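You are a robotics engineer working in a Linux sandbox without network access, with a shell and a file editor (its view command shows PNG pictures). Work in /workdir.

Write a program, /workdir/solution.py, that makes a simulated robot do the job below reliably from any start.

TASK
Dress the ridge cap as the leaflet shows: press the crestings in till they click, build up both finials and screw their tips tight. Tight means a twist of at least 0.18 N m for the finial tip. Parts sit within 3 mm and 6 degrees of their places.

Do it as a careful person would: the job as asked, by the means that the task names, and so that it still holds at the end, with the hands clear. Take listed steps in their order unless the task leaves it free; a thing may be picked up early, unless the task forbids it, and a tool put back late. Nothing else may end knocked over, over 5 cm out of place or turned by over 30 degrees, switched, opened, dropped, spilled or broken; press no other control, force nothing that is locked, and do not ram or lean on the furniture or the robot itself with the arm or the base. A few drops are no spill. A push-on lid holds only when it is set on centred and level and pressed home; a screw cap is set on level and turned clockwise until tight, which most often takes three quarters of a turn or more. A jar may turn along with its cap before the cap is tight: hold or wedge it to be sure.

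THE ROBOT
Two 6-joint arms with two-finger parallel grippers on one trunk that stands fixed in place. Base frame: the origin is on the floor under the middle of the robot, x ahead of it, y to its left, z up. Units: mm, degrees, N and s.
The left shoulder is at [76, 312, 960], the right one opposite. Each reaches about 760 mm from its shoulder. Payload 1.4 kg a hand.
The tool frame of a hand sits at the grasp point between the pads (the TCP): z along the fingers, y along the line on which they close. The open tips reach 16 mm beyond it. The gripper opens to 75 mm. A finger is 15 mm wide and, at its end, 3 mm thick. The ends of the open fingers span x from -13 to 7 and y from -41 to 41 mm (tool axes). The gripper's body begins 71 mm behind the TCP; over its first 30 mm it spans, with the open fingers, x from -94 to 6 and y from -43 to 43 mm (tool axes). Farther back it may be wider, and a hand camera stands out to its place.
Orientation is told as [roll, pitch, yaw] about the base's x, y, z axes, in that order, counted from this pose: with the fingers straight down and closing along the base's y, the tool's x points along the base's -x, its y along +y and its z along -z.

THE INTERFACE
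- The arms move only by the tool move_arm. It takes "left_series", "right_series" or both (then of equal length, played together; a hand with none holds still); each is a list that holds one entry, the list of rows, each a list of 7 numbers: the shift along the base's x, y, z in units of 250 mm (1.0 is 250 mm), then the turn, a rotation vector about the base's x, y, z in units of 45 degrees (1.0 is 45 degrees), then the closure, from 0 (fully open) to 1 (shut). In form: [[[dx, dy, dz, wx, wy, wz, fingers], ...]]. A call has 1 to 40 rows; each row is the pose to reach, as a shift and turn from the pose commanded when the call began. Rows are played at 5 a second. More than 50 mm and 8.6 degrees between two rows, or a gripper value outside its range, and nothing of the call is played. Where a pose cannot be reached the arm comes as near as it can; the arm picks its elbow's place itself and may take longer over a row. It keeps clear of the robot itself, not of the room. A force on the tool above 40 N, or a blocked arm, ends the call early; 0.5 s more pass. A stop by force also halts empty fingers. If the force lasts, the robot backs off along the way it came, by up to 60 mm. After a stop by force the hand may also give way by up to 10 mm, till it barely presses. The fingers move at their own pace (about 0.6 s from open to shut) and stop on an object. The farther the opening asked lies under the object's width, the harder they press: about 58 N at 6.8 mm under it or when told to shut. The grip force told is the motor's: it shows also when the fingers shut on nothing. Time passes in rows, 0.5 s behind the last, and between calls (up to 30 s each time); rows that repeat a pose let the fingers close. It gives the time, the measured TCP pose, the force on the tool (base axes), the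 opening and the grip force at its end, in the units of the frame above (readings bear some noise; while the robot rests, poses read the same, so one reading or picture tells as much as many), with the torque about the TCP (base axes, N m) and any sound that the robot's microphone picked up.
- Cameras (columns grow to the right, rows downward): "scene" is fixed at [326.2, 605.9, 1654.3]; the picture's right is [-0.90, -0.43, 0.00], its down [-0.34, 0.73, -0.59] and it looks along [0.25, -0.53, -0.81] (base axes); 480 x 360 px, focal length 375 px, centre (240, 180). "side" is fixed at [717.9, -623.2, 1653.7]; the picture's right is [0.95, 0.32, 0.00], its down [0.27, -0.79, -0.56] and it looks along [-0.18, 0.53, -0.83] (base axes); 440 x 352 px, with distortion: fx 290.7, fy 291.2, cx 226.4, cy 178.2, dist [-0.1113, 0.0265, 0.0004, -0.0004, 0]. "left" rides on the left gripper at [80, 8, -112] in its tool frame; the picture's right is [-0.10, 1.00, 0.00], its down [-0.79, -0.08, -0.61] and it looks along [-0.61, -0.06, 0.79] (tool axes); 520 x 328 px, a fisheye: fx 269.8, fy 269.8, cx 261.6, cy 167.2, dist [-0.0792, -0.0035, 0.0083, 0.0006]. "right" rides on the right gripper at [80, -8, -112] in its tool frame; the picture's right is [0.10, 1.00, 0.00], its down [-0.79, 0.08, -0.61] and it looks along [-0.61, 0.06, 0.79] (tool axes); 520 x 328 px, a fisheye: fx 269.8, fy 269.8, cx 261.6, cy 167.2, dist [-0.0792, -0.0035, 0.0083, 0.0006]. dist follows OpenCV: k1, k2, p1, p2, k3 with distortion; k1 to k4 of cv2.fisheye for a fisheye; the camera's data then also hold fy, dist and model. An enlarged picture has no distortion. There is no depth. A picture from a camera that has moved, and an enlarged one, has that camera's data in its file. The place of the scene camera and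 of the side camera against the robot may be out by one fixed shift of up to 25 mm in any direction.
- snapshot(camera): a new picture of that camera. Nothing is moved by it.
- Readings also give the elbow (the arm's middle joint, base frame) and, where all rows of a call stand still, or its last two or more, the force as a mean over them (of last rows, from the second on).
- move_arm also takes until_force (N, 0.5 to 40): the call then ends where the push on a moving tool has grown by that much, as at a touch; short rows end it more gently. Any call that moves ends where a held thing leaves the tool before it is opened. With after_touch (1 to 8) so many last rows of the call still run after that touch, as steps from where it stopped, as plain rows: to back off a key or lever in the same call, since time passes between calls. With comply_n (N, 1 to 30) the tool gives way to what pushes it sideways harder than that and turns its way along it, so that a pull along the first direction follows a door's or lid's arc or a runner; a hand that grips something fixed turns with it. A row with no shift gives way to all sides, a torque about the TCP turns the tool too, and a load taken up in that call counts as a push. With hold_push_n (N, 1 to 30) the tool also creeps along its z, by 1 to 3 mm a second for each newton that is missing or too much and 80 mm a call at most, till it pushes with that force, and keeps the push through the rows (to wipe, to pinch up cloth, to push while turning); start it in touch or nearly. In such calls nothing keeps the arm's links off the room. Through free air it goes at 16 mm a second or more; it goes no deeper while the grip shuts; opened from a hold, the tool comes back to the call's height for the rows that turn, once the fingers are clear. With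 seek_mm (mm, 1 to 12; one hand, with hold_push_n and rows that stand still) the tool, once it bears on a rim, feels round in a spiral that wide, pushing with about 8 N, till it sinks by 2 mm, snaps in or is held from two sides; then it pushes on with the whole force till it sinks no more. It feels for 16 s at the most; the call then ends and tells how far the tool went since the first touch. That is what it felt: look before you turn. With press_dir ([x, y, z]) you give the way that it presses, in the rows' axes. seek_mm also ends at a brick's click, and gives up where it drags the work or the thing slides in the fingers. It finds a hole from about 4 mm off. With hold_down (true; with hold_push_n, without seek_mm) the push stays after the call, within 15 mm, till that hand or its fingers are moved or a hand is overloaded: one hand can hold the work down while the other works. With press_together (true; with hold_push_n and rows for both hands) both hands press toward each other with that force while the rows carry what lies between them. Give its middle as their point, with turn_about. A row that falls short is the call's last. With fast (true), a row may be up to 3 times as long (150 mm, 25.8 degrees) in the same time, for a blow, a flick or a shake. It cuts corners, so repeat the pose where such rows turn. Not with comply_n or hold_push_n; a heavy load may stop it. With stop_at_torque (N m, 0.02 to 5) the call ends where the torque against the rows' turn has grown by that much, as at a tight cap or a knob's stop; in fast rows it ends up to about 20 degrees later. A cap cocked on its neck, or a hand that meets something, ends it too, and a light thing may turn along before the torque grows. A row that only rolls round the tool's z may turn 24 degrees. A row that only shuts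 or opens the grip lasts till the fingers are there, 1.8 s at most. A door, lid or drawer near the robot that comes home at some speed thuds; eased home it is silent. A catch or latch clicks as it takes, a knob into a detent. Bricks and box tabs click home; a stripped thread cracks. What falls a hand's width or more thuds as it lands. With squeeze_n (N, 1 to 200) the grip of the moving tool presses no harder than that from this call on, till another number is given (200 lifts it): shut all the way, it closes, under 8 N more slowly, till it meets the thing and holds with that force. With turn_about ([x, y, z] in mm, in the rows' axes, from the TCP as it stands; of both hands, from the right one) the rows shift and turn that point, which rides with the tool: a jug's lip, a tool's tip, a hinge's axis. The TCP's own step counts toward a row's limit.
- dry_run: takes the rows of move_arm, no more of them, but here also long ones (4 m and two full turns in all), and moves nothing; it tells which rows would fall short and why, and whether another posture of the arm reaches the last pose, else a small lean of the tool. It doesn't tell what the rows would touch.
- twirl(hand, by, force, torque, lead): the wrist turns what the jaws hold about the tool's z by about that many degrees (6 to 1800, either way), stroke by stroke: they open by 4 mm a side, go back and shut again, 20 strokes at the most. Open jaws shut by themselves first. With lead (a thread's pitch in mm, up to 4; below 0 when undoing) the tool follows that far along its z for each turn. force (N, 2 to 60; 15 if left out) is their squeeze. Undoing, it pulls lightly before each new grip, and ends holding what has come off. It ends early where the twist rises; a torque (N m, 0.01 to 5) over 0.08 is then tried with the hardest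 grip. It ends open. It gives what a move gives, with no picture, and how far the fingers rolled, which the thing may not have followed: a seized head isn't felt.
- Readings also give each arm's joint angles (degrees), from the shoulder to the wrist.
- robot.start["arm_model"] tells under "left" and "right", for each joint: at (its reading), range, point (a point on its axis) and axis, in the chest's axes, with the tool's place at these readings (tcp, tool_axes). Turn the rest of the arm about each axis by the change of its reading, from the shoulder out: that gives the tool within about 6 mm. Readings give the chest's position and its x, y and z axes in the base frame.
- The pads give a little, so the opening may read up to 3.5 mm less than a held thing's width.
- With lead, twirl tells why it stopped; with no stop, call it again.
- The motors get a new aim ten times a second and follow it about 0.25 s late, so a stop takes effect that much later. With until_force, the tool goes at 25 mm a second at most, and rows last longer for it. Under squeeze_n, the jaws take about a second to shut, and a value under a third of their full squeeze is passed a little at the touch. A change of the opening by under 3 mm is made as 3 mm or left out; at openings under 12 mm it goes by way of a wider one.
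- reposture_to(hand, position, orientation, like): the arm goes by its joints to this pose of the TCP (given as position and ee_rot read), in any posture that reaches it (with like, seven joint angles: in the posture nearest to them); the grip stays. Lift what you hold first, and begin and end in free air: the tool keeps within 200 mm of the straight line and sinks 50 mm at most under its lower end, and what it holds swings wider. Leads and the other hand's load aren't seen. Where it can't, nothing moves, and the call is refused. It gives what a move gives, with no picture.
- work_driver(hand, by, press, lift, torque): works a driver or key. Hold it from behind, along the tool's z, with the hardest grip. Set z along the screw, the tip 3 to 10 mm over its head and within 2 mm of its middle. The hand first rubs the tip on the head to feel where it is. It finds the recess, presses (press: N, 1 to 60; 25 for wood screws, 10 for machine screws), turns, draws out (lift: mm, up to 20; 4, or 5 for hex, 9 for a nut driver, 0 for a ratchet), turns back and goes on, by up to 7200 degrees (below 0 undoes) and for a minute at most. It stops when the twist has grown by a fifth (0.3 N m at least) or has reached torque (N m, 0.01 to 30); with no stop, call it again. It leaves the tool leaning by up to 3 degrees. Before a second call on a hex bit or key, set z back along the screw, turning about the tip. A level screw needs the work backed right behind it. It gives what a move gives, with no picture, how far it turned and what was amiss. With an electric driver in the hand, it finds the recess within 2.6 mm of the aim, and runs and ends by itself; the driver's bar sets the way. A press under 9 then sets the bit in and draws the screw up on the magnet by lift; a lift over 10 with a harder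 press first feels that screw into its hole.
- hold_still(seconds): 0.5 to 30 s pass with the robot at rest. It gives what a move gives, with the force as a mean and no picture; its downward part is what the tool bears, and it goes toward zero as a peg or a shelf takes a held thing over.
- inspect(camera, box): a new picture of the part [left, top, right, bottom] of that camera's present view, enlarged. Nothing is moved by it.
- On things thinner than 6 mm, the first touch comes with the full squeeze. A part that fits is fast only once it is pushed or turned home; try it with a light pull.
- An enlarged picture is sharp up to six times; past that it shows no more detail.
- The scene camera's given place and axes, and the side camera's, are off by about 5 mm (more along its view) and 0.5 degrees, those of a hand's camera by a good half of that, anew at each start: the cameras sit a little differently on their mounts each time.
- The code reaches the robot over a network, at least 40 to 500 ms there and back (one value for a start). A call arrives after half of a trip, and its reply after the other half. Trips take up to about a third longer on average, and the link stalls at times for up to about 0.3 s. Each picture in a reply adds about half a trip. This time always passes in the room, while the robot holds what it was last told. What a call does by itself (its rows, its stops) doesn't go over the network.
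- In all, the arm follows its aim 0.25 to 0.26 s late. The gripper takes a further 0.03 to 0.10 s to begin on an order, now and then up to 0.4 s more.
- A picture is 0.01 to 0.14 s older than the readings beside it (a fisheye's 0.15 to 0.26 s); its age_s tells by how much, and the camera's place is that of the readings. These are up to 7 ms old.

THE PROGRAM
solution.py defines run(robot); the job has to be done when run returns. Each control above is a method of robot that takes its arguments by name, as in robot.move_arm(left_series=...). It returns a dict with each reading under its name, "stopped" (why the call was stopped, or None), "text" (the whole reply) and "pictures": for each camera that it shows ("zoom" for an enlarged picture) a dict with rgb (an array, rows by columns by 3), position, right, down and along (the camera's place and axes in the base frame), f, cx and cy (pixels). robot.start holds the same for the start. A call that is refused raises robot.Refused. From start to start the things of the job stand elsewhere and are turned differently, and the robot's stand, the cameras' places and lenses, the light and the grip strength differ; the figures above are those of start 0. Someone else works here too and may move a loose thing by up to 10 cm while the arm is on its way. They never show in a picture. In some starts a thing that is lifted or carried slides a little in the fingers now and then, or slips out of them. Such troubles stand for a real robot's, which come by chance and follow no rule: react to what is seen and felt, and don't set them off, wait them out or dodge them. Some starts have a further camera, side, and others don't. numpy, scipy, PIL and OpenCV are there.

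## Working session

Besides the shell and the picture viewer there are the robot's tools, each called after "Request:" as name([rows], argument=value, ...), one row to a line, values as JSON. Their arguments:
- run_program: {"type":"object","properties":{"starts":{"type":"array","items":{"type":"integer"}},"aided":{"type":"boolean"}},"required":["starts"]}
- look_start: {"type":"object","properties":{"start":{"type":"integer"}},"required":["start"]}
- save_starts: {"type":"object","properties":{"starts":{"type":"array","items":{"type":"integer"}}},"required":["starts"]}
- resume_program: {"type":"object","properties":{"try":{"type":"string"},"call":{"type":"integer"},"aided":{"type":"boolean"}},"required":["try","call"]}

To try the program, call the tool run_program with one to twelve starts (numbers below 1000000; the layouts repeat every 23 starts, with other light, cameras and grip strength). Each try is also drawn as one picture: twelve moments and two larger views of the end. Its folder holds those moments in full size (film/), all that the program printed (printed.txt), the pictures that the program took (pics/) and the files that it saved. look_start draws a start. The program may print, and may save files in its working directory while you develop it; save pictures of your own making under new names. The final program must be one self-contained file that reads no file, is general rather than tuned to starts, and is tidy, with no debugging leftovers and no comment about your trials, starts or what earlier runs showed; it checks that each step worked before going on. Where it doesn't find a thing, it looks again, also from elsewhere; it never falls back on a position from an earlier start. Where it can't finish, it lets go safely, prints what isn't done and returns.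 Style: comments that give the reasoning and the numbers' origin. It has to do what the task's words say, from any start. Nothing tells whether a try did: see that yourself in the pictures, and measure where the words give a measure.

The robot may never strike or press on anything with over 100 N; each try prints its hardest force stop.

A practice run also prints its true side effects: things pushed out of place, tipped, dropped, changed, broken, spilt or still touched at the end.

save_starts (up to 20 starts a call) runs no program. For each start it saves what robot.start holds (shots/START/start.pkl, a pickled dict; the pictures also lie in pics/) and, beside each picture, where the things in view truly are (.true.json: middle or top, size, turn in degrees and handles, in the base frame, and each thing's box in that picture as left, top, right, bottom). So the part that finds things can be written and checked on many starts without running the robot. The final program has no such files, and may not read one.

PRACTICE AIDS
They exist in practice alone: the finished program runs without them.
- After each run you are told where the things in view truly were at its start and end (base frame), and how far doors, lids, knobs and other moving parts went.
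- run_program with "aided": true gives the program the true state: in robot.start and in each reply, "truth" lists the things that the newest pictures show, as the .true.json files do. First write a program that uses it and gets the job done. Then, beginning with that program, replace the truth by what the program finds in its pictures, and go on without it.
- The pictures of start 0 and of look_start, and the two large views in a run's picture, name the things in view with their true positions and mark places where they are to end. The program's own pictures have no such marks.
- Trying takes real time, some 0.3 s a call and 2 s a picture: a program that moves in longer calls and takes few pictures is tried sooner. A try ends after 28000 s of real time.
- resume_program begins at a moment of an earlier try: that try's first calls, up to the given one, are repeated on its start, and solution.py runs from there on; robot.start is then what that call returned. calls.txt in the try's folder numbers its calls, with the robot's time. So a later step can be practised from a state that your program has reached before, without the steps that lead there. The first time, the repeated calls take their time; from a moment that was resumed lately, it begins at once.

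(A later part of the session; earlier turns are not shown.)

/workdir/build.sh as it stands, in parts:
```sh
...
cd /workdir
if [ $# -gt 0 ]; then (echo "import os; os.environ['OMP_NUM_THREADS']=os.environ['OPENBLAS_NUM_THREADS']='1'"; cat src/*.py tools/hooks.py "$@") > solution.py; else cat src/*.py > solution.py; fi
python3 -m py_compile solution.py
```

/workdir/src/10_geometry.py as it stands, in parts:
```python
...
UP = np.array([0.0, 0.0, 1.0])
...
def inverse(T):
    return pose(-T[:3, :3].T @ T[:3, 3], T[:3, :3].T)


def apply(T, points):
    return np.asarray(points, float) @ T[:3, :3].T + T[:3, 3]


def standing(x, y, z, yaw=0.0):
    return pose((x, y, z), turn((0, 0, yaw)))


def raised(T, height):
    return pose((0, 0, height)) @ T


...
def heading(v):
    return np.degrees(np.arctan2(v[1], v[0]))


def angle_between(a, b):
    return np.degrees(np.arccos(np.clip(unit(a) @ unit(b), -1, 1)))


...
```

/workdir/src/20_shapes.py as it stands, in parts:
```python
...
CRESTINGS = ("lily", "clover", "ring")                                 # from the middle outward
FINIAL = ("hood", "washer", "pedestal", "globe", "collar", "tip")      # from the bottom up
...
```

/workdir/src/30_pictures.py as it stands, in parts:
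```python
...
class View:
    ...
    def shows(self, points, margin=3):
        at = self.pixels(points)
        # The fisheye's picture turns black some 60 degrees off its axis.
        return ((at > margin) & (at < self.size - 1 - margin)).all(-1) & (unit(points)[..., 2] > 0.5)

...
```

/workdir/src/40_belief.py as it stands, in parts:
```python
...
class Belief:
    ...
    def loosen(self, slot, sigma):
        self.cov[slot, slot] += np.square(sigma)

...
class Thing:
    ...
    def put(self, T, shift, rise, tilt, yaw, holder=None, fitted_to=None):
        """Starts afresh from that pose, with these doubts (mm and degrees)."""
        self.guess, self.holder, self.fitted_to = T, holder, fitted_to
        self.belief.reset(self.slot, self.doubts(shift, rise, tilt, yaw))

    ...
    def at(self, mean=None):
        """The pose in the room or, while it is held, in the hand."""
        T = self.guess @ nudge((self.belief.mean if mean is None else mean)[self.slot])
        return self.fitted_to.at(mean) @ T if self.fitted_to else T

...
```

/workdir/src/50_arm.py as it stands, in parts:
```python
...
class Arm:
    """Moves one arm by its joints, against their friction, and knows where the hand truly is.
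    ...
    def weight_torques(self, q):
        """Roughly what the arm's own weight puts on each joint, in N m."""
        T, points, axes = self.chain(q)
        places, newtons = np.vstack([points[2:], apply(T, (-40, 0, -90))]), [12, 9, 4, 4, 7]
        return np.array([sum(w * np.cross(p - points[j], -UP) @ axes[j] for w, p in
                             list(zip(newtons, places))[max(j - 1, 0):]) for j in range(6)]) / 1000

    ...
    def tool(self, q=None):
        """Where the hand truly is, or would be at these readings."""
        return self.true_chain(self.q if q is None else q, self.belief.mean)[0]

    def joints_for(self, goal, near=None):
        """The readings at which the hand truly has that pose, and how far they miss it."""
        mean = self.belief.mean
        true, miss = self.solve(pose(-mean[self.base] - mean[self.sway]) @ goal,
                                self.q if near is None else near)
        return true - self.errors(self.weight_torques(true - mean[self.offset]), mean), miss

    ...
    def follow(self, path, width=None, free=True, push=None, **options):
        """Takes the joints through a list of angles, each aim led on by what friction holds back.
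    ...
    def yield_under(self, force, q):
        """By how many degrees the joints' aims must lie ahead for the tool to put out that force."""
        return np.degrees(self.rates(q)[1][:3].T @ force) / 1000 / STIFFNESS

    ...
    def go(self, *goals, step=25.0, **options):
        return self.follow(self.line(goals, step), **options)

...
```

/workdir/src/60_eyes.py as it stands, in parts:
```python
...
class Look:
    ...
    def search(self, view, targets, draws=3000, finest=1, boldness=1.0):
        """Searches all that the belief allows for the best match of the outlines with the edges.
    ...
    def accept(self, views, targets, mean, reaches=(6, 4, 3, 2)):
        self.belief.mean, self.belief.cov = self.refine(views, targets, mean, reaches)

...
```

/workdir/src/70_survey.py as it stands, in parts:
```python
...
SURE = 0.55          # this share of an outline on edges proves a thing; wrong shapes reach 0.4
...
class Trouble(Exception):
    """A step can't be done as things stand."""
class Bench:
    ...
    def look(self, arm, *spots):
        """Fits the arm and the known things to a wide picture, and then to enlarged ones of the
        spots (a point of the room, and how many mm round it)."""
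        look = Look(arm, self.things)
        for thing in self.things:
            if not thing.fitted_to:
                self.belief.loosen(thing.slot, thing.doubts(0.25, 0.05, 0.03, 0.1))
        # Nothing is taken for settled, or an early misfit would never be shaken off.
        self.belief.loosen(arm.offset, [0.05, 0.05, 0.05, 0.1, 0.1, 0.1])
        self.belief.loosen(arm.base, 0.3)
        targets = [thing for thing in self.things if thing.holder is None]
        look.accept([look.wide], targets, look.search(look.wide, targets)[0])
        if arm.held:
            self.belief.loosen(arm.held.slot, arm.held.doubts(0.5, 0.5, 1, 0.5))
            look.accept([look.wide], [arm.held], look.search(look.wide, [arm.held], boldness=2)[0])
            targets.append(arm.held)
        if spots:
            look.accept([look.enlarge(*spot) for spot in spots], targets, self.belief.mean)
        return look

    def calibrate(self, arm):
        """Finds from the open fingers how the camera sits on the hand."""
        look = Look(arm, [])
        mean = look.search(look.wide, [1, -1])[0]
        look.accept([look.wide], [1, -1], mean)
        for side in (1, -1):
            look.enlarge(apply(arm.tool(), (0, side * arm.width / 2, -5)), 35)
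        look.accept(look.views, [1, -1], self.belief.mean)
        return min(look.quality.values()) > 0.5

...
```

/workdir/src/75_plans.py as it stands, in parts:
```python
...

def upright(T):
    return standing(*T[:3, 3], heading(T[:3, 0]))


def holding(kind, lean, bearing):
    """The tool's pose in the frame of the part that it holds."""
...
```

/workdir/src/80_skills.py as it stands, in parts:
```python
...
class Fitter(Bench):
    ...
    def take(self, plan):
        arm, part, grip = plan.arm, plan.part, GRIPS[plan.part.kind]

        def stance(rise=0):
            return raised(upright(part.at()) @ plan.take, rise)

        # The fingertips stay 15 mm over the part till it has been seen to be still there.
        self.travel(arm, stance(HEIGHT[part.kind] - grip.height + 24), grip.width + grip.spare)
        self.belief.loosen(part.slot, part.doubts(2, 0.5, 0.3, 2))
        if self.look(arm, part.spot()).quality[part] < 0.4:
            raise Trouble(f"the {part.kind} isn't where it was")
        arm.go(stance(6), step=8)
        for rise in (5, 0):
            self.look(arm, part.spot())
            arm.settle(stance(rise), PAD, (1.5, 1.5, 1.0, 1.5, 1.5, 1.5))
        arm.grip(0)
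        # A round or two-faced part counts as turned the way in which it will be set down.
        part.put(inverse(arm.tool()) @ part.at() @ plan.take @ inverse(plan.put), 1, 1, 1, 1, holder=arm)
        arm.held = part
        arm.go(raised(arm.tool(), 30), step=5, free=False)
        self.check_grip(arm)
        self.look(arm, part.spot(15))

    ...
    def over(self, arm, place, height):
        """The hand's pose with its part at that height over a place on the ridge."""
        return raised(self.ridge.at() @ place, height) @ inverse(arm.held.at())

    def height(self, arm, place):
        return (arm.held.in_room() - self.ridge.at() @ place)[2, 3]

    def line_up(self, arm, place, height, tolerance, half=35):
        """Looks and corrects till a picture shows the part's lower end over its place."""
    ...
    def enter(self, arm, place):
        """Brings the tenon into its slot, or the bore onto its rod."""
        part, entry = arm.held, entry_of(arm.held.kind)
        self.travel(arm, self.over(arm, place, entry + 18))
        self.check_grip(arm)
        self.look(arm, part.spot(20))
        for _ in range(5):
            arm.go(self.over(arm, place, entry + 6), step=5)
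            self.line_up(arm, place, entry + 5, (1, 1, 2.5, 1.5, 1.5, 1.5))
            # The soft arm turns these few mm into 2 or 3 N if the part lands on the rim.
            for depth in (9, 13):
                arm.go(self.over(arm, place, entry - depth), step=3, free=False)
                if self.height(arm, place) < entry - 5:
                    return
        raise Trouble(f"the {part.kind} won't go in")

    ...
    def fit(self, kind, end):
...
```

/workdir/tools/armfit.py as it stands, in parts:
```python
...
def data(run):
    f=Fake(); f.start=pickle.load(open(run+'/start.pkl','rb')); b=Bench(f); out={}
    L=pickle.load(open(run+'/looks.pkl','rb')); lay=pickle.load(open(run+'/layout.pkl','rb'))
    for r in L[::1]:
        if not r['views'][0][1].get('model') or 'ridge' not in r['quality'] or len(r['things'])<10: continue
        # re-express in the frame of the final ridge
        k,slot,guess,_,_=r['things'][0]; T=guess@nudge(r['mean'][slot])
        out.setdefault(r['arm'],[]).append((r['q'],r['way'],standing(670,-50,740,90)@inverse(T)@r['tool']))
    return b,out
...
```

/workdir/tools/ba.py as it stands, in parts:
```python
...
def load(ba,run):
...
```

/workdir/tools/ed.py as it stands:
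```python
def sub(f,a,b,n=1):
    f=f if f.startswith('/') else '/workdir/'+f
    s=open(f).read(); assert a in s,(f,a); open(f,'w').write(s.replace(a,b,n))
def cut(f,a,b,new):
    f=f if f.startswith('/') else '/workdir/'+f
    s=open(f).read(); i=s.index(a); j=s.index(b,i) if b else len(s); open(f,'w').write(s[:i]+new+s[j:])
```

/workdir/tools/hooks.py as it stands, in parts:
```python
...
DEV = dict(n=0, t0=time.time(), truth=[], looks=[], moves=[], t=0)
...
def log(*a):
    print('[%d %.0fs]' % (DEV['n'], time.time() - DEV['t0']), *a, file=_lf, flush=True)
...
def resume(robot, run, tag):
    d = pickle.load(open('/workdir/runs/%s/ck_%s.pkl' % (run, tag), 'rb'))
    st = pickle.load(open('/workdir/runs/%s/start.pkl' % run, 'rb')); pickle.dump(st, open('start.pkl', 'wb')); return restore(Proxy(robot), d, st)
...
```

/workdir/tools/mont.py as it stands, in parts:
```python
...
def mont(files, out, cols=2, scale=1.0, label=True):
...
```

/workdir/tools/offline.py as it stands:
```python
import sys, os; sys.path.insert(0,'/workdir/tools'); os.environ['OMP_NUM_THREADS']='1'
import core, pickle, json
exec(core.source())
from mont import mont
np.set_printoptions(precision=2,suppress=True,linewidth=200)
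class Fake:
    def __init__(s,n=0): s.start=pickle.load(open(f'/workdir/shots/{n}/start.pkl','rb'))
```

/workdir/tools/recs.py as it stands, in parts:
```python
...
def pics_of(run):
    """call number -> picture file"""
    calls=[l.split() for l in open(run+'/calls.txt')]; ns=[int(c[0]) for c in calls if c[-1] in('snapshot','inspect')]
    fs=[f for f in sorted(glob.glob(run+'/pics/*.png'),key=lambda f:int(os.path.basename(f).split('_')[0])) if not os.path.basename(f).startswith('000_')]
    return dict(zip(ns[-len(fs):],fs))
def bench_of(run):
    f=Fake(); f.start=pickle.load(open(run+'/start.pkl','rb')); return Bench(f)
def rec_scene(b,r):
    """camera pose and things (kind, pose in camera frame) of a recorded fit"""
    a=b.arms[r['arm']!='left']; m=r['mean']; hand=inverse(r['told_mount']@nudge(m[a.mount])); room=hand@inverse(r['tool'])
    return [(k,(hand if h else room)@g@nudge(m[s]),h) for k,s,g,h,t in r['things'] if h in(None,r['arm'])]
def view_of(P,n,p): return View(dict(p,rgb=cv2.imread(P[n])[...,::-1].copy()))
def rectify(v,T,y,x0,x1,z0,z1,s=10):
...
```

```bash
cd /workdir && cat runs/026_start0/log.txt | grep -v "lily:0...\/...$" | sed -n 1,62p | cut -c1-190
```

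```text
[60 31s] PLAN lily 1 right 0.93 lean 57.5 [518.6   71.64 759.72] bearings -7 1
[63 37s]   fit r [63] d [-0.48 -3.02 -1.55] [-0.38  0.32  0.15] ridge:0.76/173 hood:0.90/56 globe:1.00/12 lily:0.62/156 clover:0.75/139 ring:0.79/101 clover:0.83/133 pedestal:0.68/66 hood:0.
[64 38s]   fit r [64] d [ 0.01 -0.1   0.07] [-0.    0.02  0.01] ridge:0.82/197 lily:0.48/187 clover:0.72/95 ring:0.91/113
[67 41s]   fit r [67] d [ 0.32  0.21 -0.26] [0.01 0.01 0.04] ridge:0.77/161 hood:0.95/45 globe:0.92/17 lily:0.70/236 clover:0.79/219 ring:0.86/124 clover:0.82/138 pedestal:0.67/66 hood:0.74/
[68 41s]   fit r [68] d [ 0.03 -0.06  0.  ] [0.   0.03 0.01] ridge:0.92/171 lily:0.65/205 clover:0.74/188 ring:0.83/140
[70 43s]   settle [-2.08  1.25 -3.61  0.07 -0.07  0.19] -> [ 0.35 -1.21 -0.71 -0.78 -0.9  -0.5 ] tries 2 J3 74
[72 44s]   fit r [72] d [-0.49  1.01 -0.38] [0.19 0.08 0.1 ] ridge:0.76/157 hood:0.94/47 globe:0.70/24 lily:0.71/228 clover:0.82/220 ring:0.90/123 clover:0.83/138 pedestal:0.68/68 hood:0.69/
[73 45s]   fit r [73] d [ 0.05 -0.07  0.01] [0.01 0.03 0.01] ridge:0.83/168 lily:0.66/202 clover:0.70/215 ring:0.78/136
[78 49s]   settle [ 0.49 -2.3  -4.96 -0.99 -1.   -0.49] -> [ 1.19  0.01 -0.12 -0.24 -1.18 -0.22] tries 5 J3 74
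[82 55s]   fit r [82] d [-0.84  0.36 -0.6 ] [-0.09  0.11  0.12] ridge:0.73/157 hood:0.88/54 globe:0.85/21 clover:0.26/212 ring:0.22/115 clover:0.81/138 pedestal:0.72/66 hood:0.82/34 ring:0.8
[83 56s] TAKEN w 20.9 in-hand off [ 0.31 -2.73  0.61] [-1.08 -0.27 -0.17] TRUE [522.0, 61.0, 807.0] yaw -98.0 tilt 2 z [759.0, 855.0] err [-8.34  4.49 -0.82]
[86 61s]   fit r [86] d [ 0.55 -1.22 -0.18] [-0.05 -0.01 -0.13] ridge:0.93/373 hood:0.88/42
[90 65s]   fit r [90] d [-0.32  0.41 -0.15] [0.02 0.04 0.06] ridge:0.93/199 hood:0.88/37
[95 70s]   settle [-1.12  2.32 -2.52 -0.13 -0.14  0.28] -> [ 1.18  0.88  3.18  0.   -0.7  -0.36] tries 4 J3 54
[97 72s]   fit r [97] d [ 0.17 -0.6  -0.34] [-0.05  0.01 -0.11] ridge:0.93/199 hood:0.86/43
[102 77s]   settle [ 0.94  1.35  4.18 -0.12 -0.81 -0.26] -> [ 0.36  0.47  1.75 -0.56 -0.64  0.05] tries 4 J3 54
[104 79s]   fit r [104] d [-0.62  0.91 -0.41] [0.08 0.08 0.08] ridge:0.88/202 hood:0.87/41
[106 81s]   settle [ 0.59  0.04  3.5  -0.69 -0.82  0.08] -> [ 0.43  0.54  1.62 -0.6  -0.72  0.06] tries 1 J3 54
[108 83s]   fit r [108] d [-0.27  0.02 -0.02] [-0.06  0.04  0.04] ridge:0.88/202 hood:0.89/41
[110 85s]   settle [ 0.63  0.18  3.34 -0.6  -0.89  0.02] -> [ 0.78  0.31  1.37 -0.54 -0.83 -0.06] tries 1 J3 54
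[112 87s]   fit r [112] d [ 0.03 -0.33  0.05] [-0.03 -0.   -0.05] ridge:0.91/203 hood:0.89/41
[116 91s]   settle [ 0.9   0.25  3.09 -0.59 -0.94 -0.02] -> [ 0.   -0.04  0.98 -0.29 -0.56 -0.39] tries 3 J3 54
[118 93s]   fit r [118] d [ 0.48 -0.46  0.26] [ 0.05 -0.07 -0.09] ridge:0.92/203 hood:0.89/41
[119 94s] LINED lily off [ 0.03 -1.   17.82] [ 0.46 -0.35  0.35] F [1.3, -0.4, -0.2] w 20.9 J3 54 TRUE [671.0, -25.0, 842.0] yaw -90.0 tilt 0 z [794.0, 889.0] err [-7.55  4.72 -1.81]
[124 102s]   fit r [124] d [-0.49  0.22 -0.81] [0.02 0.12 0.06] ridge:0.90/199 hood:0.87/43
[129 107s]   settle [ 2.43  1.77  5.98  0.32 -0.93  0.04] -> [ 0.39  0.53  2.02  0.11 -0.13  0.26] tries 4 J3 55
[131 109s]   fit r [131] d [ 0.58 -1.07  0.38] [ 0.02 -0.07 -0.18] ridge:0.91/204 hood:0.87/39
[136 115s]   settle [-0.47  1.66  2.36  0.12 -0.29  0.37] -> [-3.57 -1.75 -4.32 -0.48  0.42  0.09] tries 4 J3 54
[138 117s]   fit r [138] d [-0.17  0.11 -0.06] [-0.    0.01 -0.01] ridge:0.95/197 hood:0.88/39
[140 119s]   settle [-3.77 -2.08 -3.74 -0.5   0.06  0.09] -> [ 0.42  0.43 -1.15  0.02 -0.81  0.07] tries 1 J3 54
[142 121s]   fit r [142] d [-0.11 -0.1  -0.16] [-0.05  0.03  0.02] ridge:0.91/207 hood:0.89/41
[147 127s]   settle [ 1.61  0.77  0.19  0.14 -1.23  0.1 ] -> [ 0.75  0.38  1.86  0.07 -1.06  0.41] tries 4 J3 54
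[149 129s]   fit r [149] d [-0.18  0.18 -0.26] [0.07 0.02 0.  ] ridge:0.93/202 hood:0.89/41
[152 132s]   settle [ 0.77  0.64  3.56  0.05 -1.18  0.41] -> [ 0.56  0.38  1.22 -0.04 -1.05  0.39] tries 2 J3 54
[154 134s]   fit r [154] d [-0.03  0.04  0.02] [ 0.03 -0.01  0.01] ridge:0.92/201 hood:0.87/41
[156 136s]   settle [ 0.84 -0.01  3.01 -0.15 -1.23  0.2 ] -> [ 0.52 -0.59 -0.8  -0.18 -1.01  0.12] tries 1 J3 54
[158 138s]   fit r [158] d [ 0.2  -0.51 -0.14] [-0.04  0.01 -0.03] ridge:0.92/204 hood:0.90/41
[159 139s] LINED lily off [ 0.4   0.08 17.95] [ 1.12 -0.26 -0.1 ] F [0.3, 0.5, -1.4] w 20.9 J3 54 TRUE [670.0, -25.0, 842.0] yaw -90.0 tilt 0 z [795.0, 889.0] err [-7.57  4.65 -1.69]
[160 142s] ENTER lily off [0.55 1.83 3.03] [0.32 0.08 0.23] F [-0.5, 0.1, 0.5] w 20.9 J3 58 TRUE [669.0, -25.0, 828.0] yaw -90.0 tilt 2 z [780.0, 875.0] err [-8.74  5.   -2.6 ]
[162 145s] EXTRA {'heard': 'snap'}
[162 145s] PRESS lily off [0.25 0.86 2.  ] [-1.05 -0.66  0.23] F [2.6, 0.6, -3.1] w 20.9 J3 62 TRUE [669.0, -26.0, 826.0] yaw -90.0 tilt 1 z [778.0, 873.0] err [-8.55  5.27 -1.65]
[167 152s]   fit r [167] d [0.47 0.2  0.48] [ 0.02 -0.1   0.05] ridge:0.90/354 hood:0.84/51 lily:0.55/165 hood:1.00/8
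[169 157s] FITTED lily 1 [ 0.01 -0.08  0.32  0.03 -0.01 -0.02] TRUE [670.0, -25.0, 825.0] yaw -90.0 tilt 0 z [778.0, 873.0] err [-7.69  4.48 -2.3 ]
[169 157s] CHECKPOINT lily1 169
[169 157s] PLAN lily -1 right 0.62 lean 52.5 [ 508.7  -233.84  759.69] bearings -9 1
[172 161s]   fit r [172] d [1.67 0.55 1.64] [-0.06 -0.33  0.04] ridge:0.75/169 lily:0.59/94 clover:0.71/135 hood:0.81/58 globe:0.88/50 lily:0.66/154 tip:0.94/59 washer:0.85/28 ring:0.79/103
[173 162s]   fit r [173] d [-0.07 -0.05 -0.02] [-0.03 -0.05 -0.  ] ridge:0.79/319 hood:0.83/106 globe:0.87/52 lily:0.55/187 ring:0.88/112
[176 165s]   fit r [176] d [ 0.09 -0.38 -0.19] [ 0.06  0.05 -0.06] ridge:0.73/168 lily:0.52/83 clover:0.80/143 hood:0.77/51 globe:0.79/50 lily:0.73/231 pedestal:0.89/8 tip:0.95/63 washer:0.8
[177 166s]   fit r [177] d [-0.02 -0.06 -0.  ] [-0.01  0.02 -0.  ] ridge:0.77/279 hood:0.80/93 globe:0.87/68 lily:0.67/205 ring:0.79/143 collar:0.92/19
[177 166s]   settle [ 0.39  0.74  0.1  -0.05 -0.02  0.02] -> [ 0.39  0.74  0.1  -0.05 -0.02  0.02] tries 0 J3 129
[178 166s]   fit r [178] d [-0.02 -0.01  0.02] [ 0.01  0.   -0.01] ridge:0.74/168 lily:0.51/83 clover:0.78/144 hood:0.78/52 globe:0.82/50 lily:0.71/232 pedestal:1.00/8 tip:0.95/63 washer:0.8
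[179 167s]   fit r [179] d [ 0.01 -0.07 -0.01] [-0.01  0.    0.  ] ridge:0.78/278 hood:0.82/93 globe:0.88/68 lily:0.68/204 ring:0.79/144 collar:0.92/19
[181 169s]   settle [ 0.23  0.72 -4.93 -0.06 -0.02 -0.02] -> [-0.14  0.57 -0.43 -0.09 -0.15  0.02] tries 2 J3 129
[185 176s]   fit r [185] d [-0.01  0.28  0.3 ] [-0.01 -0.01  0.02] ridge:0.71/151 lily:0.58/94 clover:0.72/136 hood:0.80/58 globe:0.82/50 tip:0.94/61 washer:0.86/27 ring:0.77/112
[186 177s] TAKEN w 20.9 in-hand off [ 0.24 -0.17  0.17] [-0.1  -0.23 -0.07] TRUE [516.0, -238.0, 829.0] yaw -99.0 tilt 1 z [781.0, 877.0] err [-5.85  4.53 -0.56]
[189 184s]   fit r [189] d [ 0.13 -0.07 -1.29] [-0.1   0.05  0.1 ] ridge:0.89/352 hood:0.88/32 lily:0.57/204 hood:1.00/9
[193 189s]   fit r [193] d [-0.27  1.04 -0.04] [ 0.07 -0.02  0.12] ridge:0.90/189 hood:0.88/31 lily:0.44/212 hood:1.00/9
[195 191s]   settle [-1.73 -2.5  -6.7  -0.27  0.76 -0.24] -> [ 0.04 -0.41  0.29  0.29  0.28 -0.07] tries 1 J3 60
[197 193s]   fit r [197] d [-0.   -0.16 -0.25] [-0.05 -0.    0.02] ridge:0.86/189 hood:0.84/28 lily:0.56/213 hood:1.00/11
[198 194s] LINED lily off [ 0.43 -0.73 19.32] [-0.38  0.04 -0.06] F [0.4, 0.7, 0.0] w 20.9 J3 60 TRUE [670.0, -75.0, 843.0] yaw -90.0 tilt 1 z [796.0, 891.0] err [-6.97  5.58 -1.18]
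[203 202s]   fit r [203] d [ 0.2  -0.67 -0.29] [ 0.02  0.   -0.08] ridge:0.91/189 hood:0.84/33 lily:0.52/209 hood:1.00/13
[205 205s]   settle [ 0.82 -0.42  2.73  0.04 -0.06 -0.08] -> [ 0.64 -0.07  0.87  0.07  0.09 -0.01] tries 1 J3 60grep: warning: stray \ before /
```

```bash
cd /workdir && PYTHONPATH=tools python3 - <<'E'
from ed import *
sub('src/70_survey.py','''        if arm.held:
            self.belief.loosen(arm.held.slot''','''        for thing in targets:
            if thing.loose and look.seen[thing] > 25 and look.quality[thing] < 0.45:
                self.seek_nearby(look, thing)
        if arm.held:
            self.belief.loosen(arm.held.slot''')
sub('src/70_survey.py','''    def calibrate(self''','''    def seek_nearby(self, look, thing):
        """Follows a part that has been nudged, as crestings are with their rack."""
        before = self.belief.mean.copy(), self.belief.cov.copy(), thing.guess
        quality, seen = look.quality, look.seen
        thing.put(upright(thing.at()), 10, 0.5, 0.2, 6)
        look.accept([look.wide], [thing], look.search(look.wide, [thing])[0])
        if look.quality[thing] > max(SURE, quality[thing] + 0.2):
            quality[thing] = look.quality[thing]
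        else:
            self.belief.mean, self.belief.cov, thing.guess = before
        look.quality, look.seen = quality, seen

    def calibrate(self''')
sub('src/75_plans.py','''def upright(T):
    return standing(*T[:3, 3], heading(T[:3, 0]))


''','')
sub('src/10_geometry.py','''def angle_between''','''def upright(T):
    return standing(*T[:3, 3], heading(T[:3, 0]))


def angle_between''')
sub('src/80_skills.py','''        arm.go(raised(arm.tool(), 30), step=5, free=False)
''','''        arm.go(raised(arm.tool(), 45), step=8, free=False, push=0.5 * UP)
''')
cut('src/80_skills.py','''            arm.go(self.over(arm, place, entry + 6), step=5)''','''        raise Trouble(f"the {part.kind} won''','''            arm.go(self.over(arm, place, entry + 7), step=5)
            self.line_up(arm, place, entry + 6, (1.1, 1.1, 3.5, 1.5, 1.5, 1.5))
            arm.go(self.over(arm, place, entry - 10), step=3, free=False)
            # The arm is so soft that the least rubbing stops it, so it may need a light push.
            for force in (1.5, 3) if part.kind in CRESTINGS else (1, 2):
                if self.height(arm, place) > entry - 7:
                    arm.follow([arm.joints_for(self.over(arm, place, entry - 10))[0]], free=False, push=-force * UP)
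            if self.height(arm, place) < entry - 6:
                return
''')
open('tools/hooks.py','a').write('''
_snd = Arm.send
def _sn(self, aims, closures, **o):
    q0, a0 = self.q.copy(), self.aim.copy(); r = _snd(self, aims, closures, **o)
    import sys; f = sys._getframe(1); L = f.f_locals
    DEV['moves'].append(dict(n=DEV['n'], arm=self.name, by=f.f_code.co_name, q0=q0, a0=a0, aims=np.array(aims), q=self.q.copy(), done=r, held=self.held and self.held.kind, free=L.get('free'), path=np.array(L['path']) if 'path' in L else None,
        tq=self.weight_torques(self.q), unit=self.yield_under(UP, self.q), F=self.reply[self.name + '_contact_force'], M=self.reply[self.name + '_ft_torque'], t=self.reply['t'], w=self.width))
    return r
Arm.send = _sn
def dump(b=None):
    pickle.dump(DEV['looks'], open('looks.pkl', 'wb')); pickle.dump(DEV['moves'], open('moves.pkl', 'wb'))
''')
E
cat > tools/x7.py <<'E'
def go_on(b, kinds=CRESTINGS + FINIAL[:-1]):
    for kind in kinds:
        for end in (1, -1):
            if not any(t.kind == kind and t.fitted_to and np.sign(t.guess[0, 3]) == end for t in b.things): b.fit(kind, end)
def run(robot):
  try: go_on(resume(robot, '026_start0', 'lily-1'))
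  except Trouble as e: log('TROUBLE', e)
  finally: dump()
E
cat > L <<'E'
#!/bin/sh
# short log of a run
cd /workdir; for d in runs/$1*; do echo "== $d"; grep -v "  fit\|  settle\|CHECKP" $d/log.txt | sed 's/TRUE.*yaw/T yaw/; s/  */ /g' | cut -c1-${W:-200} | tail -${2:-1000}; cat $d/printed.txt; done
E
chmod +x L; ./build.sh tools/x7.py
```

```text
(no output)
```

Request:
resume_program(try="026_start0", call=242, aided=true)

```text
start 0: the program ran to its end; ended at 1158 s after 638 calls; force stops 0; side effects: none; picture: runs/027_start0/film.png
truly, at the start (base frame, mm): end hood middle [773.0, 346.0, 767.0], turned 68.0 degrees; weather washer middle [454.0, 254.0, 744.0], turned 76.0 degrees; finial pedestal middle [571.0, 234.0, 758.0], turned 84.0 degrees; finial globe middle [560.0, 321.0, 762.0], turned 56.0 degrees; finial collar middle [453.0, 318.0, 746.0], turned 77.0 degrees; end hood middle [676.0, -370.0, 767.0], turned -94.0 degrees; weather washer middle [650.0, -468.0, 744.0], turned -98.0 degrees; finial pedestal middle [459.0, -441.0, 758.0], turned -117.0 degrees; finial globe middle [574.0, -339.0, 762.0], turned -76.0 degrees; finial collar middle [494.0, -323.0, 746.0], turned -77.0 degrees; lily cresting middle [527.0, 68.0, 793.0], turned -97.0 degrees; clover cresting middle [518.0, -4.0, 783.0], turned -97.0 degrees; ring cresting middle [536.0, 139.0, 774.0], turned -97.0 degrees; finial tip middle [538.0, 441.0, 779.0], turned -117.0 degrees; lily cresting middle [514.0, -238.0, 793.0], turned -99.0 degrees; clover cresting middle [537.0, -96.0, 783.0], turned -99.0 degrees
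truly, at the end (base frame, mm): end hood middle [671.0, 143.0, 775.0], turned 89.0 degrees; weather washer middle [669.0, 127.0, 806.0], turned 76.0 degrees; finial pedestal middle [670.0, 128.0, 828.0], turned 73.0 degrees; finial globe middle [670.0, 128.0, 868.0], turned 37.0 degrees; finial collar middle [669.0, 127.0, 896.0], turned 66.0 degrees; end hood middle [669.0, -243.0, 775.0], turned -89.0 degrees; weather washer middle [669.0, -229.0, 806.0], turned -100.0 degrees; finial pedestal middle [669.0, -228.0, 828.0], turned -87.0 degrees; finial globe middle [670.0, -228.0, 868.0], turned -65.0 degrees; finial collar middle [669.0, -229.0, 896.0], turned -77.0 degrees; lily cresting middle [670.0, -25.0, 825.0], turned -90.0 degrees; clover cresting middle [670.0, 25.0, 816.0], turned -90.0 degrees; ring cresting middle [670.0, 75.0, 806.0], turned -90.0 degrees; finial tip middle [538.0, 441.0, 779.0], turned -117.0 degrees; lily cresting middle [669.0, -76.0, 827.0], turned -90.0 degrees; clover cresting middle [669.0, -125.0, 816.0], turned -91.0 degrees
```

```bash
cd /workdir && ./L 027
```

```text
== runs/027_start0
[242 192s] PLAN clover 1 left 0.74 lean 57.5 [509.64 0.51 759.41] bearings -7 1
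[260 217s] TAKEN w 20.9 in-hand off [ 0.68 -1.36 -0.71] [-0.95 -0.74 0.47] T yaw -98.0 tilt 1 z [783.0, 858.0] err [-6.82 6.21 0.65]
[272 234s] LINED clover off [ 0.35 -0.61 19.86] [-0.23 -0.04 -0.27] F [-1.0, 0.0, -0.1] w 20.9 J3 59 T yaw -90.0 tilt 0 z [797.0, 872.0] err [-8.04 6.19 -1.53]
[273 237s] ENTER clover off [-0.23 -0.27 3.03] [-0.13 0.12 0.26] F [0.4, -0.1, 1.4] w 20.9 J3 60 T yaw -90.0 tilt 0 z [782.0, 857.0] err [-8.29 6.68 -2.36]
[275 241s] EXTRA {'heard': 'snap'}
[275 241s] PRESS clover off [ 1.19 -0.16 0.53] [-0.81 0.37 0.06] F [-0.7, 0.9, -2.9] w 20.9 J3 63 T yaw -90.0 tilt 0 z [778.0, 853.0] err [-8.69 7.21 -1.87]
[282 252s] FITTED clover 1 [ 0.03 -0.05 0.36 0.03 -0. -0.04] T yaw -90.0 tilt 0 z [778.0, 853.0] err [-8.43 6.1 -2.04]
[282 253s] PLAN clover -1 right 0.60 lean 47.5 [530.27 -90.59 759.38] bearings -9 0
[299 274s] TAKEN w 20.9 in-hand off [0.67 1.1 0.29] [ 0.29 -0.58 0.38] T yaw -100.0 tilt 2 z [798.0, 874.0] err [-6.71 4.95 -0.43]
[307 287s] LINED clover off [ 0.62 1.07 21.43] [-0.18 -0.05 -0.06] F [0.2, -0.7, -0.5] w 20.9 J3 59 T yaw -91.0 tilt 0 z [799.0, 874.0] err [-6.68 5.94 -0.94]
[314 298s] LINED clover off [ 0.65 0.25 17.49] [-0.43 0. -0.03] F [-0.2, -0.7, 0.1] w 20.9 J3 58 T yaw -91.0 tilt 1 z [795.0, 870.0] err [-6.91 6.08 -0.87]
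[327 314s] LINED clover off [-0.69 0.96 19.98] [-0.24 0.31 -0.22] F [-2.1, -0.6, -0.1] w 20.9 J3 57 T yaw -91.0 tilt 1 z [797.0, 872.0] err [-6.63 5.98 -1.37]
[328 317s] ENTER clover off [-0.65 -0.55 5.04] [-0.11 0.15 -0.13] F [-1.4, 0.2, 0.4] w 20.9 J3 57 T yaw -91.0 tilt 1 z [783.0, 858.0] err [-7.03 4.96 -1.3 ]
[330 321s] EXTRA {'heard': 'snap'}
[330 321s] PRESS clover off [0.56 0.52 1.18] [-0.8 0.06 -0.05] F [-1.6, -0.6, 1.3] w 20.9 J3 60 T yaw -91.0 tilt 0 z [778.0, 853.0] err [-8.39 7.13 -1.17]
[337 332s] FITTED clover -1 [-0.14 -0.22 0.59 0.04 0.03 0.05] T yaw -91.0 tilt 0 z [778.0, 853.0] err [-7.31 6.34 -1.74]
[337 332s] PLAN ring 1 left 1.26 lean 52.5 [525.96 141.13 759.31] bearings -7 0
[356 354s] TAKEN w 36.0 in-hand off [ 0.14 0.83 -1.55] [-0.97 -0.32 0.17] T yaw -98.0 tilt 0 z [790.0, 845.0] err [-8.23 6.01 -0.57]
[364 366s] LINED ring off [-0.45 -0.38 22.52] [-0.5 0.13 -0.35] F [-0.9, 0.9, -0.2] w 36.0 J3 63 T yaw -90.0 tilt 1 z [800.0, 856.0] err [-7.67 6.49 -1.7 ]
[366 370s] ENTER ring off [0.25 0.11 2.24] [-0.04 -0.12 0.02] F [-3.1, 1.6, 0.8] w 36.0 J3 64 T yaw -90.0 tilt 1 z [781.0, 837.0] err [-9.01 7.11 -2.98]
[369 377s] EXTRA {'heard': 'snap'}
[369 377s] PRESS ring off [-2.54 1.31 0.35] [-0.31 -0.41 0.08] F [-3.4, 4.5, -1.1] w 36.0 J3 64 T yaw -90.0 tilt 0 z [778.0, 834.0] err [-10.25 4.24 -1.87]
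[376 388s] FITTED ring 1 [-0.05 -0.08 0.16 0.01 -0. 0.02] T yaw -90.0 tilt 0 z [778.0, 834.0] err [-8.79 6.73 -2.02]
[376 388s] PLAN ring -1 right 1.30 lean 52.5 [ 520.23 -161.2 759.51] bearings -9 0
[394 409s] TAKEN w 36.0 in-hand off [-0.09 -0.3 -0.71] [-0.54 0.31 -0.02] 
[406 426s] LINED ring off [ 0.74 -0.66 20.5 ] [-1.5 0.21 -0.07] F [-2.1, -0.5, -0.2] w 36.0 J3 77 
[408 430s] ENTER ring off [-0.87 -0.54 2.84] [-0.01 -0.16 0.09] F [-1.5, 0.0, 1.0] w 36.0 J3 76 
[410 434s] EXTRA {'heard': 'snap'}
[410 434s] PRESS ring off [-1.27 -0.45 0.91] [-1.09 -0.07 0.19] F [0.8, -0.4, -1.6] w 36.0 J3 78 
[417 444s] FITTED ring -1 [-0.04 -0.15 0.71 0.03 0.02 0.02] 
[417 450s] PLAN hood 1 left 1.13 lean 60.0 [757.89 340.17 739.64] bearings 0 20
[441 478s] TAKEN w 31.0 in-hand off [ 0.84 -1.47 -0.59] [ 0.12 -0.52 -0.33] T yaw 68.0 tilt 2 z [765.0, 824.0] err [-9.26 6.88 0.57]
[454 500s] LINED hood off [ 0.44 -0.46 173.44] [ 0.24 -0.21 -0.17] F [0.0, -2.0, -1.2] w 31.0 J3 55 T yaw 90.0 tilt 0 z [920.0, 974.0] err [-6.74 9.25 0.51]
[456 505s] ENTER hood off [ 0.61 0.77 147.81] [ 0.9 -0.41 0.01] F [-0.2, 0.2, -0.2] w 31.0 J3 59 T yaw 90.0 tilt 0 z [896.0, 950.0] err [-8.64 7.29 -1.07]
[468 526s] LINED hood off [ 0.86 -0.51 51.54] [-0.13 -0.09 -0.09] F [-1.9, -0.5, -0.8] w 31.0 J3 73 T yaw 90.0 tilt 1 z [799.0, 855.0] err [-8.65 6.75 -1.22]
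[469 530s] LOWER hood off [0.13 1.19 1.2 ] [-0.03 -0.32 0.21] F [-1.8, 0.3, 2.7] w 30.6 J3 75 T yaw 89.0 tilt 1 z [748.0, 803.0] err [-11.27 5.88 -0.51]
[476 542s] FITTED hood 1 [-0.14 -0.1 0.21 0.07 -0.23 0.13] T yaw 89.0 tilt 0 z [748.0, 802.0] err [-10.05 5.68 -0.62]
[476 548s] PLAN hood -1 right 0.90 lean 57.5 [ 673.55 -348.78 740.08] bearings 5 10
[495 571s] TAKEN w 32.8 in-hand off [ 0.4 -0.76 -0.17] [-0.16 -0.53 -0.1 ] T yaw -95.0 tilt 1 z [775.0, 831.0] err [-3.95 6.23 0.55]
[508 589s] LINED hood off [ -0.38 -0.16 173.56] [-0.73 -0.21 -0.21] F [0.9, 0.2, -0.3] w 32.8 J3 74 T yaw -90.0 tilt 1 z [921.0, 976.0] err [-5.07 6.35 -1. ]
[509 591s] ENTER hood off [ -0.07 -0.39 163.12] [-0.14 -0.1 0.2 ] F [2.5, 0.8, -0.8] w 32.8 J3 77 T yaw -89.0 tilt 1 z [909.0, 964.0] err [-4.46 5.99 0.53]
[513 602s] LINED hood off [ 0.01 0.29 47.67] [-0.21 -0.16 -0.22] F [1.2, -0.5, -0.8] w 32.8 J3 89 T yaw -89.0 tilt 1 z [795.0, 850.0] err [-5.04 6.94 -0.9 ]
[514 605s] LOWER hood off [0.79 0.31 0.21] [ 0. -0.22 0.07] F [0.6, -0.5, 0.6] w 32.8 J3 91 T yaw -89.0 tilt 1 z [748.0, 803.0] err [-4.99 5.17 -0.35]
[521 616s] FITTED hood -1 [ 0.37 0.43 0.02 -0.17 -0.21 0.44] T yaw -89.0 tilt 0 z [748.0, 802.0] err [-4.74 5.56 -0.54]
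[521 625s] PLAN washer 1 left 1.90 lean 50.0 [444.57 258.64 740.05] bearings -10 -10
[539 650s] TAKEN w 32.8 in-hand off [ 0. 0.84 -0.55] [ 0.96 -0.13 -0.01] T yaw 76.0 tilt 2 z [792.0, 802.0] err [-7.18 4.5 0.33]
[556 673s] LINED washer off [ -0.28 0.24 121.41] [ 0.46 -0.19 0. ] F [1.8, -0.2, -0.5] w 32.8 J3 63 T yaw 76.0 tilt 0 z [923.0, 932.0] err [-7.88 5.66 -0.44]
[557 675s] ENTER washer off [ 1.36 -1.15 106.42] [0.29 0.09 0.02] F [0.0, -0.9, 1.4] w 32.8 J3 66 T yaw 76.0 tilt 1 z [910.0, 918.0] err [-7.49 7.32 -2.43]
[558 680s] LOWER washer off [-1.54 0.55 -0.38] [ 0.08 0.04 -0.09] F [1.0, 0.5, 1.1] w 32.8 J3 77 T yaw 76.0 tilt 1 z [803.0, 812.0] err [-8.95 4.32 -2.23]
[565 690s] FITTED washer 1 [-0.03 0.02 -0.19 0.03 0.04 -0. ] T yaw 76.0 tilt 0 z [802.0, 810.0] err [-8.61 6.76 -1.02]
[565 698s] PLAN washer -1 right 1.86 lean 50.0 [ 647.34 -463.11 739.77] bearings -0 0
[586 725s] TAKEN w 32.0 in-hand off [-0.02 -1.27 -1.98] [-1.11 0.62 0.2 ] T yaw -100.0 tilt 1 z [784.0, 793.0] err [-1.04 6.02 -0.48]
[599 744s] LINED washer off [ -0.88 1. 124.84] [0.35 0.33 0.2 ] F [1.9, 0.1, 0.3] w 31.7 J3 69 T yaw -99.0 tilt 1 z [926.0, 935.0] err [-4.61 6.91 0.31]
[600 747s] ENTER washer off [ -0.19 -0.39 103.86] [-0.45 -0.05 0.06] F [-0.4, -0.1, 0.4] w 31.7 J3 71 T yaw -100.0 tilt 1 z [906.0, 914.0] err [-4.89 6.21 -0.68]
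[601 753s] LOWER washer off [-0.1 -0.3 0.3] [0.04 0.1 0.03] F [0.1, -0.1, 1.2] w 31.7 J3 82 T yaw -100.0 tilt 1 z [802.0, 811.0] err [-5.62 7.04 -0.23]
[608 765s] FITTED washer -1 [ 0.18 0.17 -0.18 -0.18 0.01 0. ] T yaw -100.0 tilt 0 z [802.0, 810.0] err [-5.25 6.84 -0.7 ]
[608 769s] PLAN pedestal 1 left 0.53 lean 52.5 [561.65 239.69 740.25] bearings -10 -19
[629 794s] TAKEN w 24.8 in-hand off [-0.31 -1.37 0.36] [-0.67 -0.53 -0.05] T yaw 84.0 tilt 1 z [790.0, 826.0] err [-7.58 4.97 0.21]
[652 825s] LINED pedestal off [ 0. -0.17 114.01] [ 0.19 0.54 -0.31] F [0.5, 0.6, -0.5] w 24.8 J3 60 T yaw 75.0 tilt 1 z [923.0, 960.0] err [-7.64 5.69 -0.6 ]
[653 829s] ENTER pedestal off [ 0.05 -0.16 99.06] [0.1 0.08 0.04] F [-0.3, 0.6, 0.1] w 24.8 J3 63 T yaw 75.0 tilt 0 z [910.0, 946.0] err [-7.65 4.6 -1.55]
[654 839s] LOWER pedestal off [ 0.82 -0.21 0.81] [-0.06 -0.11 -0.04] F [-0.2, -0.1, 0.5] w 24.8 J3 77 T yaw 75.0 tilt 0 z [812.0, 848.0] err [-8.49 5.31 -1.8 ]
[661 850s] FITTED pedestal 1 [ 0.14 -0.27 0.19 0.05 0.03 -0. ] T yaw 73.0 tilt 0 z [810.0, 846.0] err [-8.6 5.66 -0.41]
[661 854s] PLAN pedestal -1 right 0.50 lean 47.5 [ 454.57 -437.69 740.33] bearings -20 10
[680 876s] TAKEN w 24.8 in-hand off [-0.1 -0.19 0.19] [ 0.11 -0.09 -0.08] T yaw -117.0 tilt 0 z [787.0, 824.0] err [-3.26 4.7 0.79]
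[692 896s] LINED pedestal off [ 0.71 0.65 113.49] [-0.31 -0.16 -0.26] F [-2.9, -0.6, -2.0] w 24.8 J3 57 T yaw -87.0 tilt 1 z [923.0, 960.0] err [-4.65 5.79 -1.11]
[693 900s] ENTER pedestal off [-0.59 0.71 97.39] [-0.29 0.02 0.16] F [4.0, 0.6, 1.2] w 24.8 J3 61 T yaw -87.0 tilt 1 z [906.0, 943.0] err [-4.58 7.03 -0.21]
[695 912s] LOWER pedestal off [-0.51 0.34 0.43] [-0.08 0.06 0.08] F [3.0, -0.3, 1.3] w 24.8 J3 75 T yaw -87.0 tilt 1 z [810.0, 847.0] err [-4.91 5.92 -0.17]
[702 926s] FITTED pedestal -1 [-0.24 0.04 0.08 0.03 -0.04 0. ] T yaw -87.0 tilt 0 z [810.0, 846.0] err [-6.35 5.71 -0.53]
[702 930s] PLAN globe 1 left 0.51 lean 50.0 [549.43 325.89 740.59] bearings -0 -20
[723 954s] TAKEN w 44.6 in-hand off [-0.09 0.07 -0.19] [ 0.79 -0.11 0.08] T yaw 56.0 tilt 1 z [789.0, 834.0] err [-8.57 4.55 -0.65]
[737 976s] LINED globe off [ 0.43 -0.66 79.16] [-0.28 0.25 -0.25] F [0.3, -0.3, -0.3] w 44.6 J3 62 T yaw 36.0 tilt 1 z [925.0, 970.0] err [-7.59 5.04 -0.43]
[739 981s] ENTER globe off [ 0.33 -0.15 64.17] [-0.03 0.01 -0.15] F [1.7, -0.5, 0.9] w 44.6 J3 64 T yaw 37.0 tilt 1 z [910.0, 956.0] err [-7.99 4.85 -1.42]
[741 991s] LOWER globe off [ 0.88 -0.37 1.78] [-0.03 -0.02 -0.01] F [2.6, -1.4, 0.2] w 44.6 J3 73 T yaw 37.0 tilt 1 z [848.0, 893.0] err [-7.73 6.42 -1.8 ]
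[748 1003s] FITTED globe 1 [ 0.5 -0.19 -0.11 0.06 0.11 0. ] T yaw 37.0 tilt 0 z [846.0, 890.0] err [-8.79 6.08 -0.71]
[748 1008s] PLAN globe -1 right 0.48 lean 47.5 [ 568.37 -333.29 740.17] bearings -0 10
[766 1031s] TAKEN w 44.3 in-hand off [-0.17 0.28 -0.17] [-0.56 -0.39 -0.16] T yaw -75.0 tilt 1 z [780.0, 825.0] err [-4.61 5.81 0.15]
[780 1053s] LINED globe off [ 0.75 -0.47 77.97] [-0.25 -0.29 -0.26] F [-2.1, -1.3, -1.4] w 44.3 J3 62 T yaw -65.0 tilt 1 z [923.0, 968.0] err [-5.33 6. -0.69]
[781 1056s] ENTER globe off [ 1.4 0.04 65.25] [-0.04 -0.25 -0.28] F [-0.4, 0.5, 0.3] w 44.3 J3 65 T yaw -65.0 tilt 1 z [911.0, 956.0] err [-4.88 5.34 -0.4 ]
[783 1066s] LOWER globe off [-0.22 0.2 -0.23] [ 0.02 -0.04 -0.05] F [-1.1, -0.4, 1.7] w 43.9 J3 75 T yaw -65.0 tilt 1 z [845.0, 891.0] err [-5.64 6.9 -0.88]
[790 1084s] FITTED globe -1 [-0.13 0.28 0.22 -0.06 -0.06 -0. ] T yaw -65.0 tilt 0 z [846.0, 890.0] err [-6.6 5.83 -0.41]
[790 1087s] PLAN collar 1 left 0.61 lean 47.5 [442.38 323.12 740.67] bearings 0 -10
[812 1114s] TAKEN w 32.0 in-hand off [ 0.1 1.07 -0.34] [ 1.48 -0.43 0.1 ] T yaw 77.0 tilt 1 z [792.0, 805.0] err [-8.19 3.94 0.18]
[826 1138s] LINED collar off [-0.36 0.59 32.59] [ 0.78 -0.37 -0. ] F [-1.1, 0.0, 0.0] w 32.0 J3 60 T yaw 67.0 tilt 2 z [922.0, 935.0] err [-7.66 6. -0.92]
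[827 1142s] ENTER collar off [-0.07 -0.87 17.09] [ 0.16 -0.01 -0.06] F [3.5, -1.8, 0.6] w 32.0 J3 64 T yaw 66.0 tilt 2 z [905.0, 919.0] err [-7.26 6.34 0.57]
[829 1151s] LOWER collar off [-0.73 0.19 -0.39] [-0.07 -0.03 -0.08] F [1.7, 0.3, 1.4] w 32.0 J3 67 T yaw 66.0 tilt 2 z [890.0, 903.0] err [-8.33 5.69 -0.91]
[836 1164s] FITTED collar 1 [-0.39 0.02 -0. -0.02 -0.12 -0. ] T yaw 66.0 tilt 0 z [890.0, 902.0] err [-8.06 5.98 -0.53]
[836 1168s] PLAN collar -1 right 0.61 lean 45.0 [ 489.22 -316.86 740.33] bearings 0 0
[858 1193s] TAKEN w 32.0 in-hand off [-0.15 1.7 0.35] [-1. -0.52 -0.11] T yaw -77.0 tilt 0 z [783.0, 795.0] err [-4.5 5.78 0.47]
[871 1213s] LINED collar off [-0.12 0.64 34.01] [-0.23 0.19 0.06] F [-1.8, 0.8, 0.0] w 32.0 J3 60 T yaw -76.0 tilt 1 z [924.0, 936.0] err [-4.26 7.18 -0.56]
[872 1217s] ENTER collar off [-0.47 1.49 21.39] [ 0.35 -0.16 -0.03] F [2.6, 0.6, 0.3] w 32.0 J3 63 T yaw -77.0 tilt 2 z [910.0, 923.0] err [-4.47 7.57 -0.17]
[873 1224s] LOWER collar off [-0.09 1.16 0.13] [ 0.34 0.26 -0.09] F [-0.8, -0.6, 1.1] w 32.0 J3 67 T yaw -76.0 tilt 2 z [890.0, 903.0] err [-3.78 7.15 -1.43]
[880 1241s] FITTED collar -1 [ 0.21 0.12 0.22 -0.2 -0.02 -0. ] T yaw -77.0 tilt 0 z [890.0, 902.0] err [-5.8 6.93 -0.32]
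```

View /workdir/runs/027_start0/film.png

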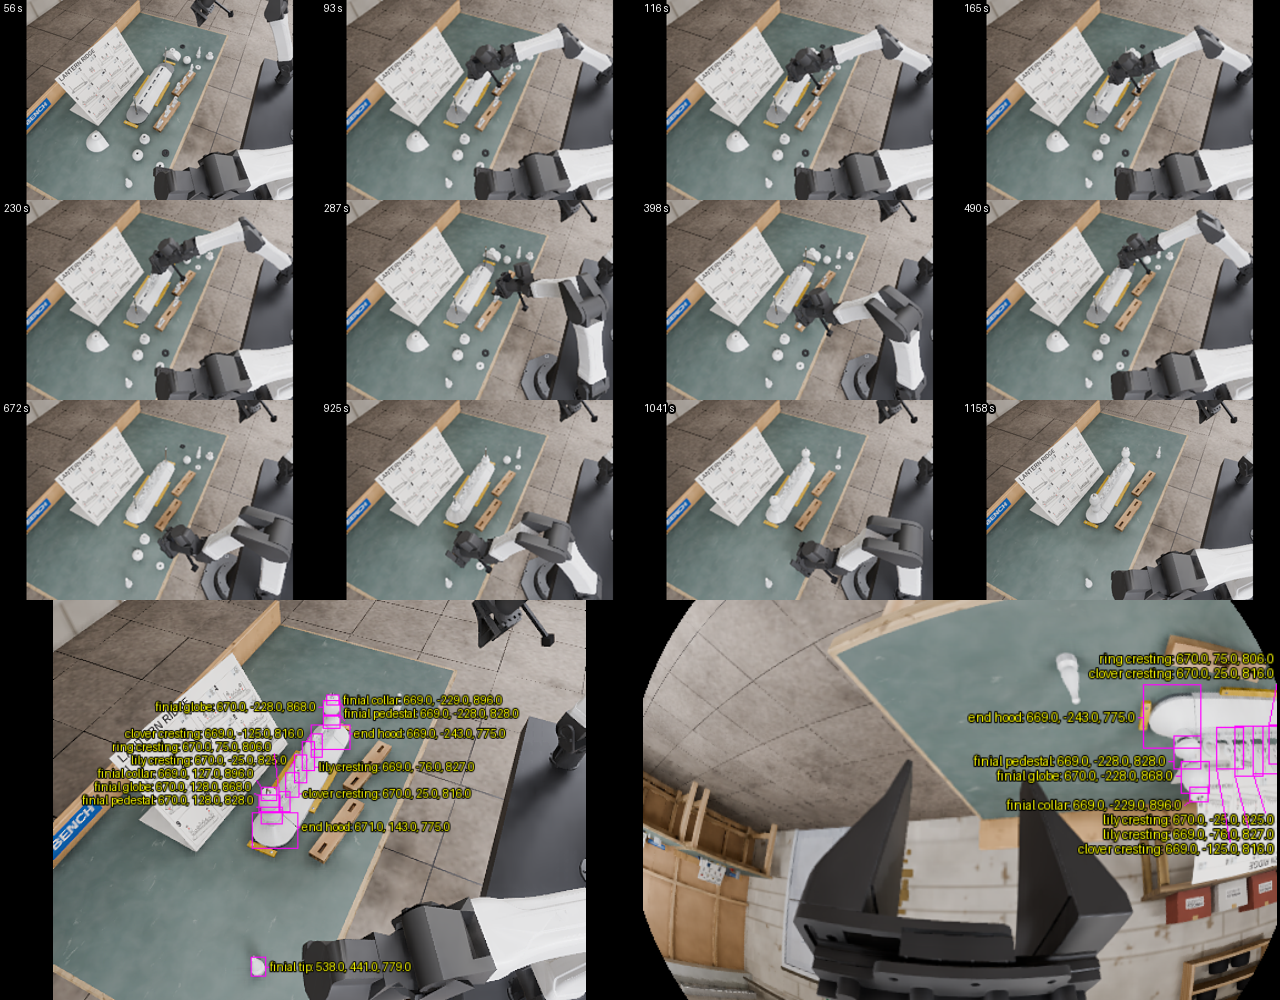

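```bash
cd /workdir && cat > /tmp/a.py <<'E'
exec(open('/workdir/tools/recs.py').read())
run='runs/027_start0'; P=pics_of(run); b=bench_of(run); L=pickle.load(open(run+'/looks.pkl','rb')); ims=[]
for r in L:
    n,p=r['views'][0]
    if p.get('model')=='fisheye' and r['things'] and n<425 and r['arm']=='right' and n>295 and sum(t[4] for t in r['things'])>1:
        T=[t for t in rec_scene(b,r) if t[0]=='ridge'][0][1]; v=view_of(P,n,p)
        if v.shows(apply(T,[(-25,0,52)])).all() and np.linalg.norm(apply(T,(-25,0,52)))<260:
            sy=np.sign(inverse(T)[1,3])
            im=rectify(v,T,7*sy,-110,30,40,70,3); cv2.putText(im,str(n),(200,80),0,.6,(0,0,255)); ims.append(im)
mont(ims,'v/m.png',3,1)
E
python3 /tmp/a.py
```

```text
(no output)
```

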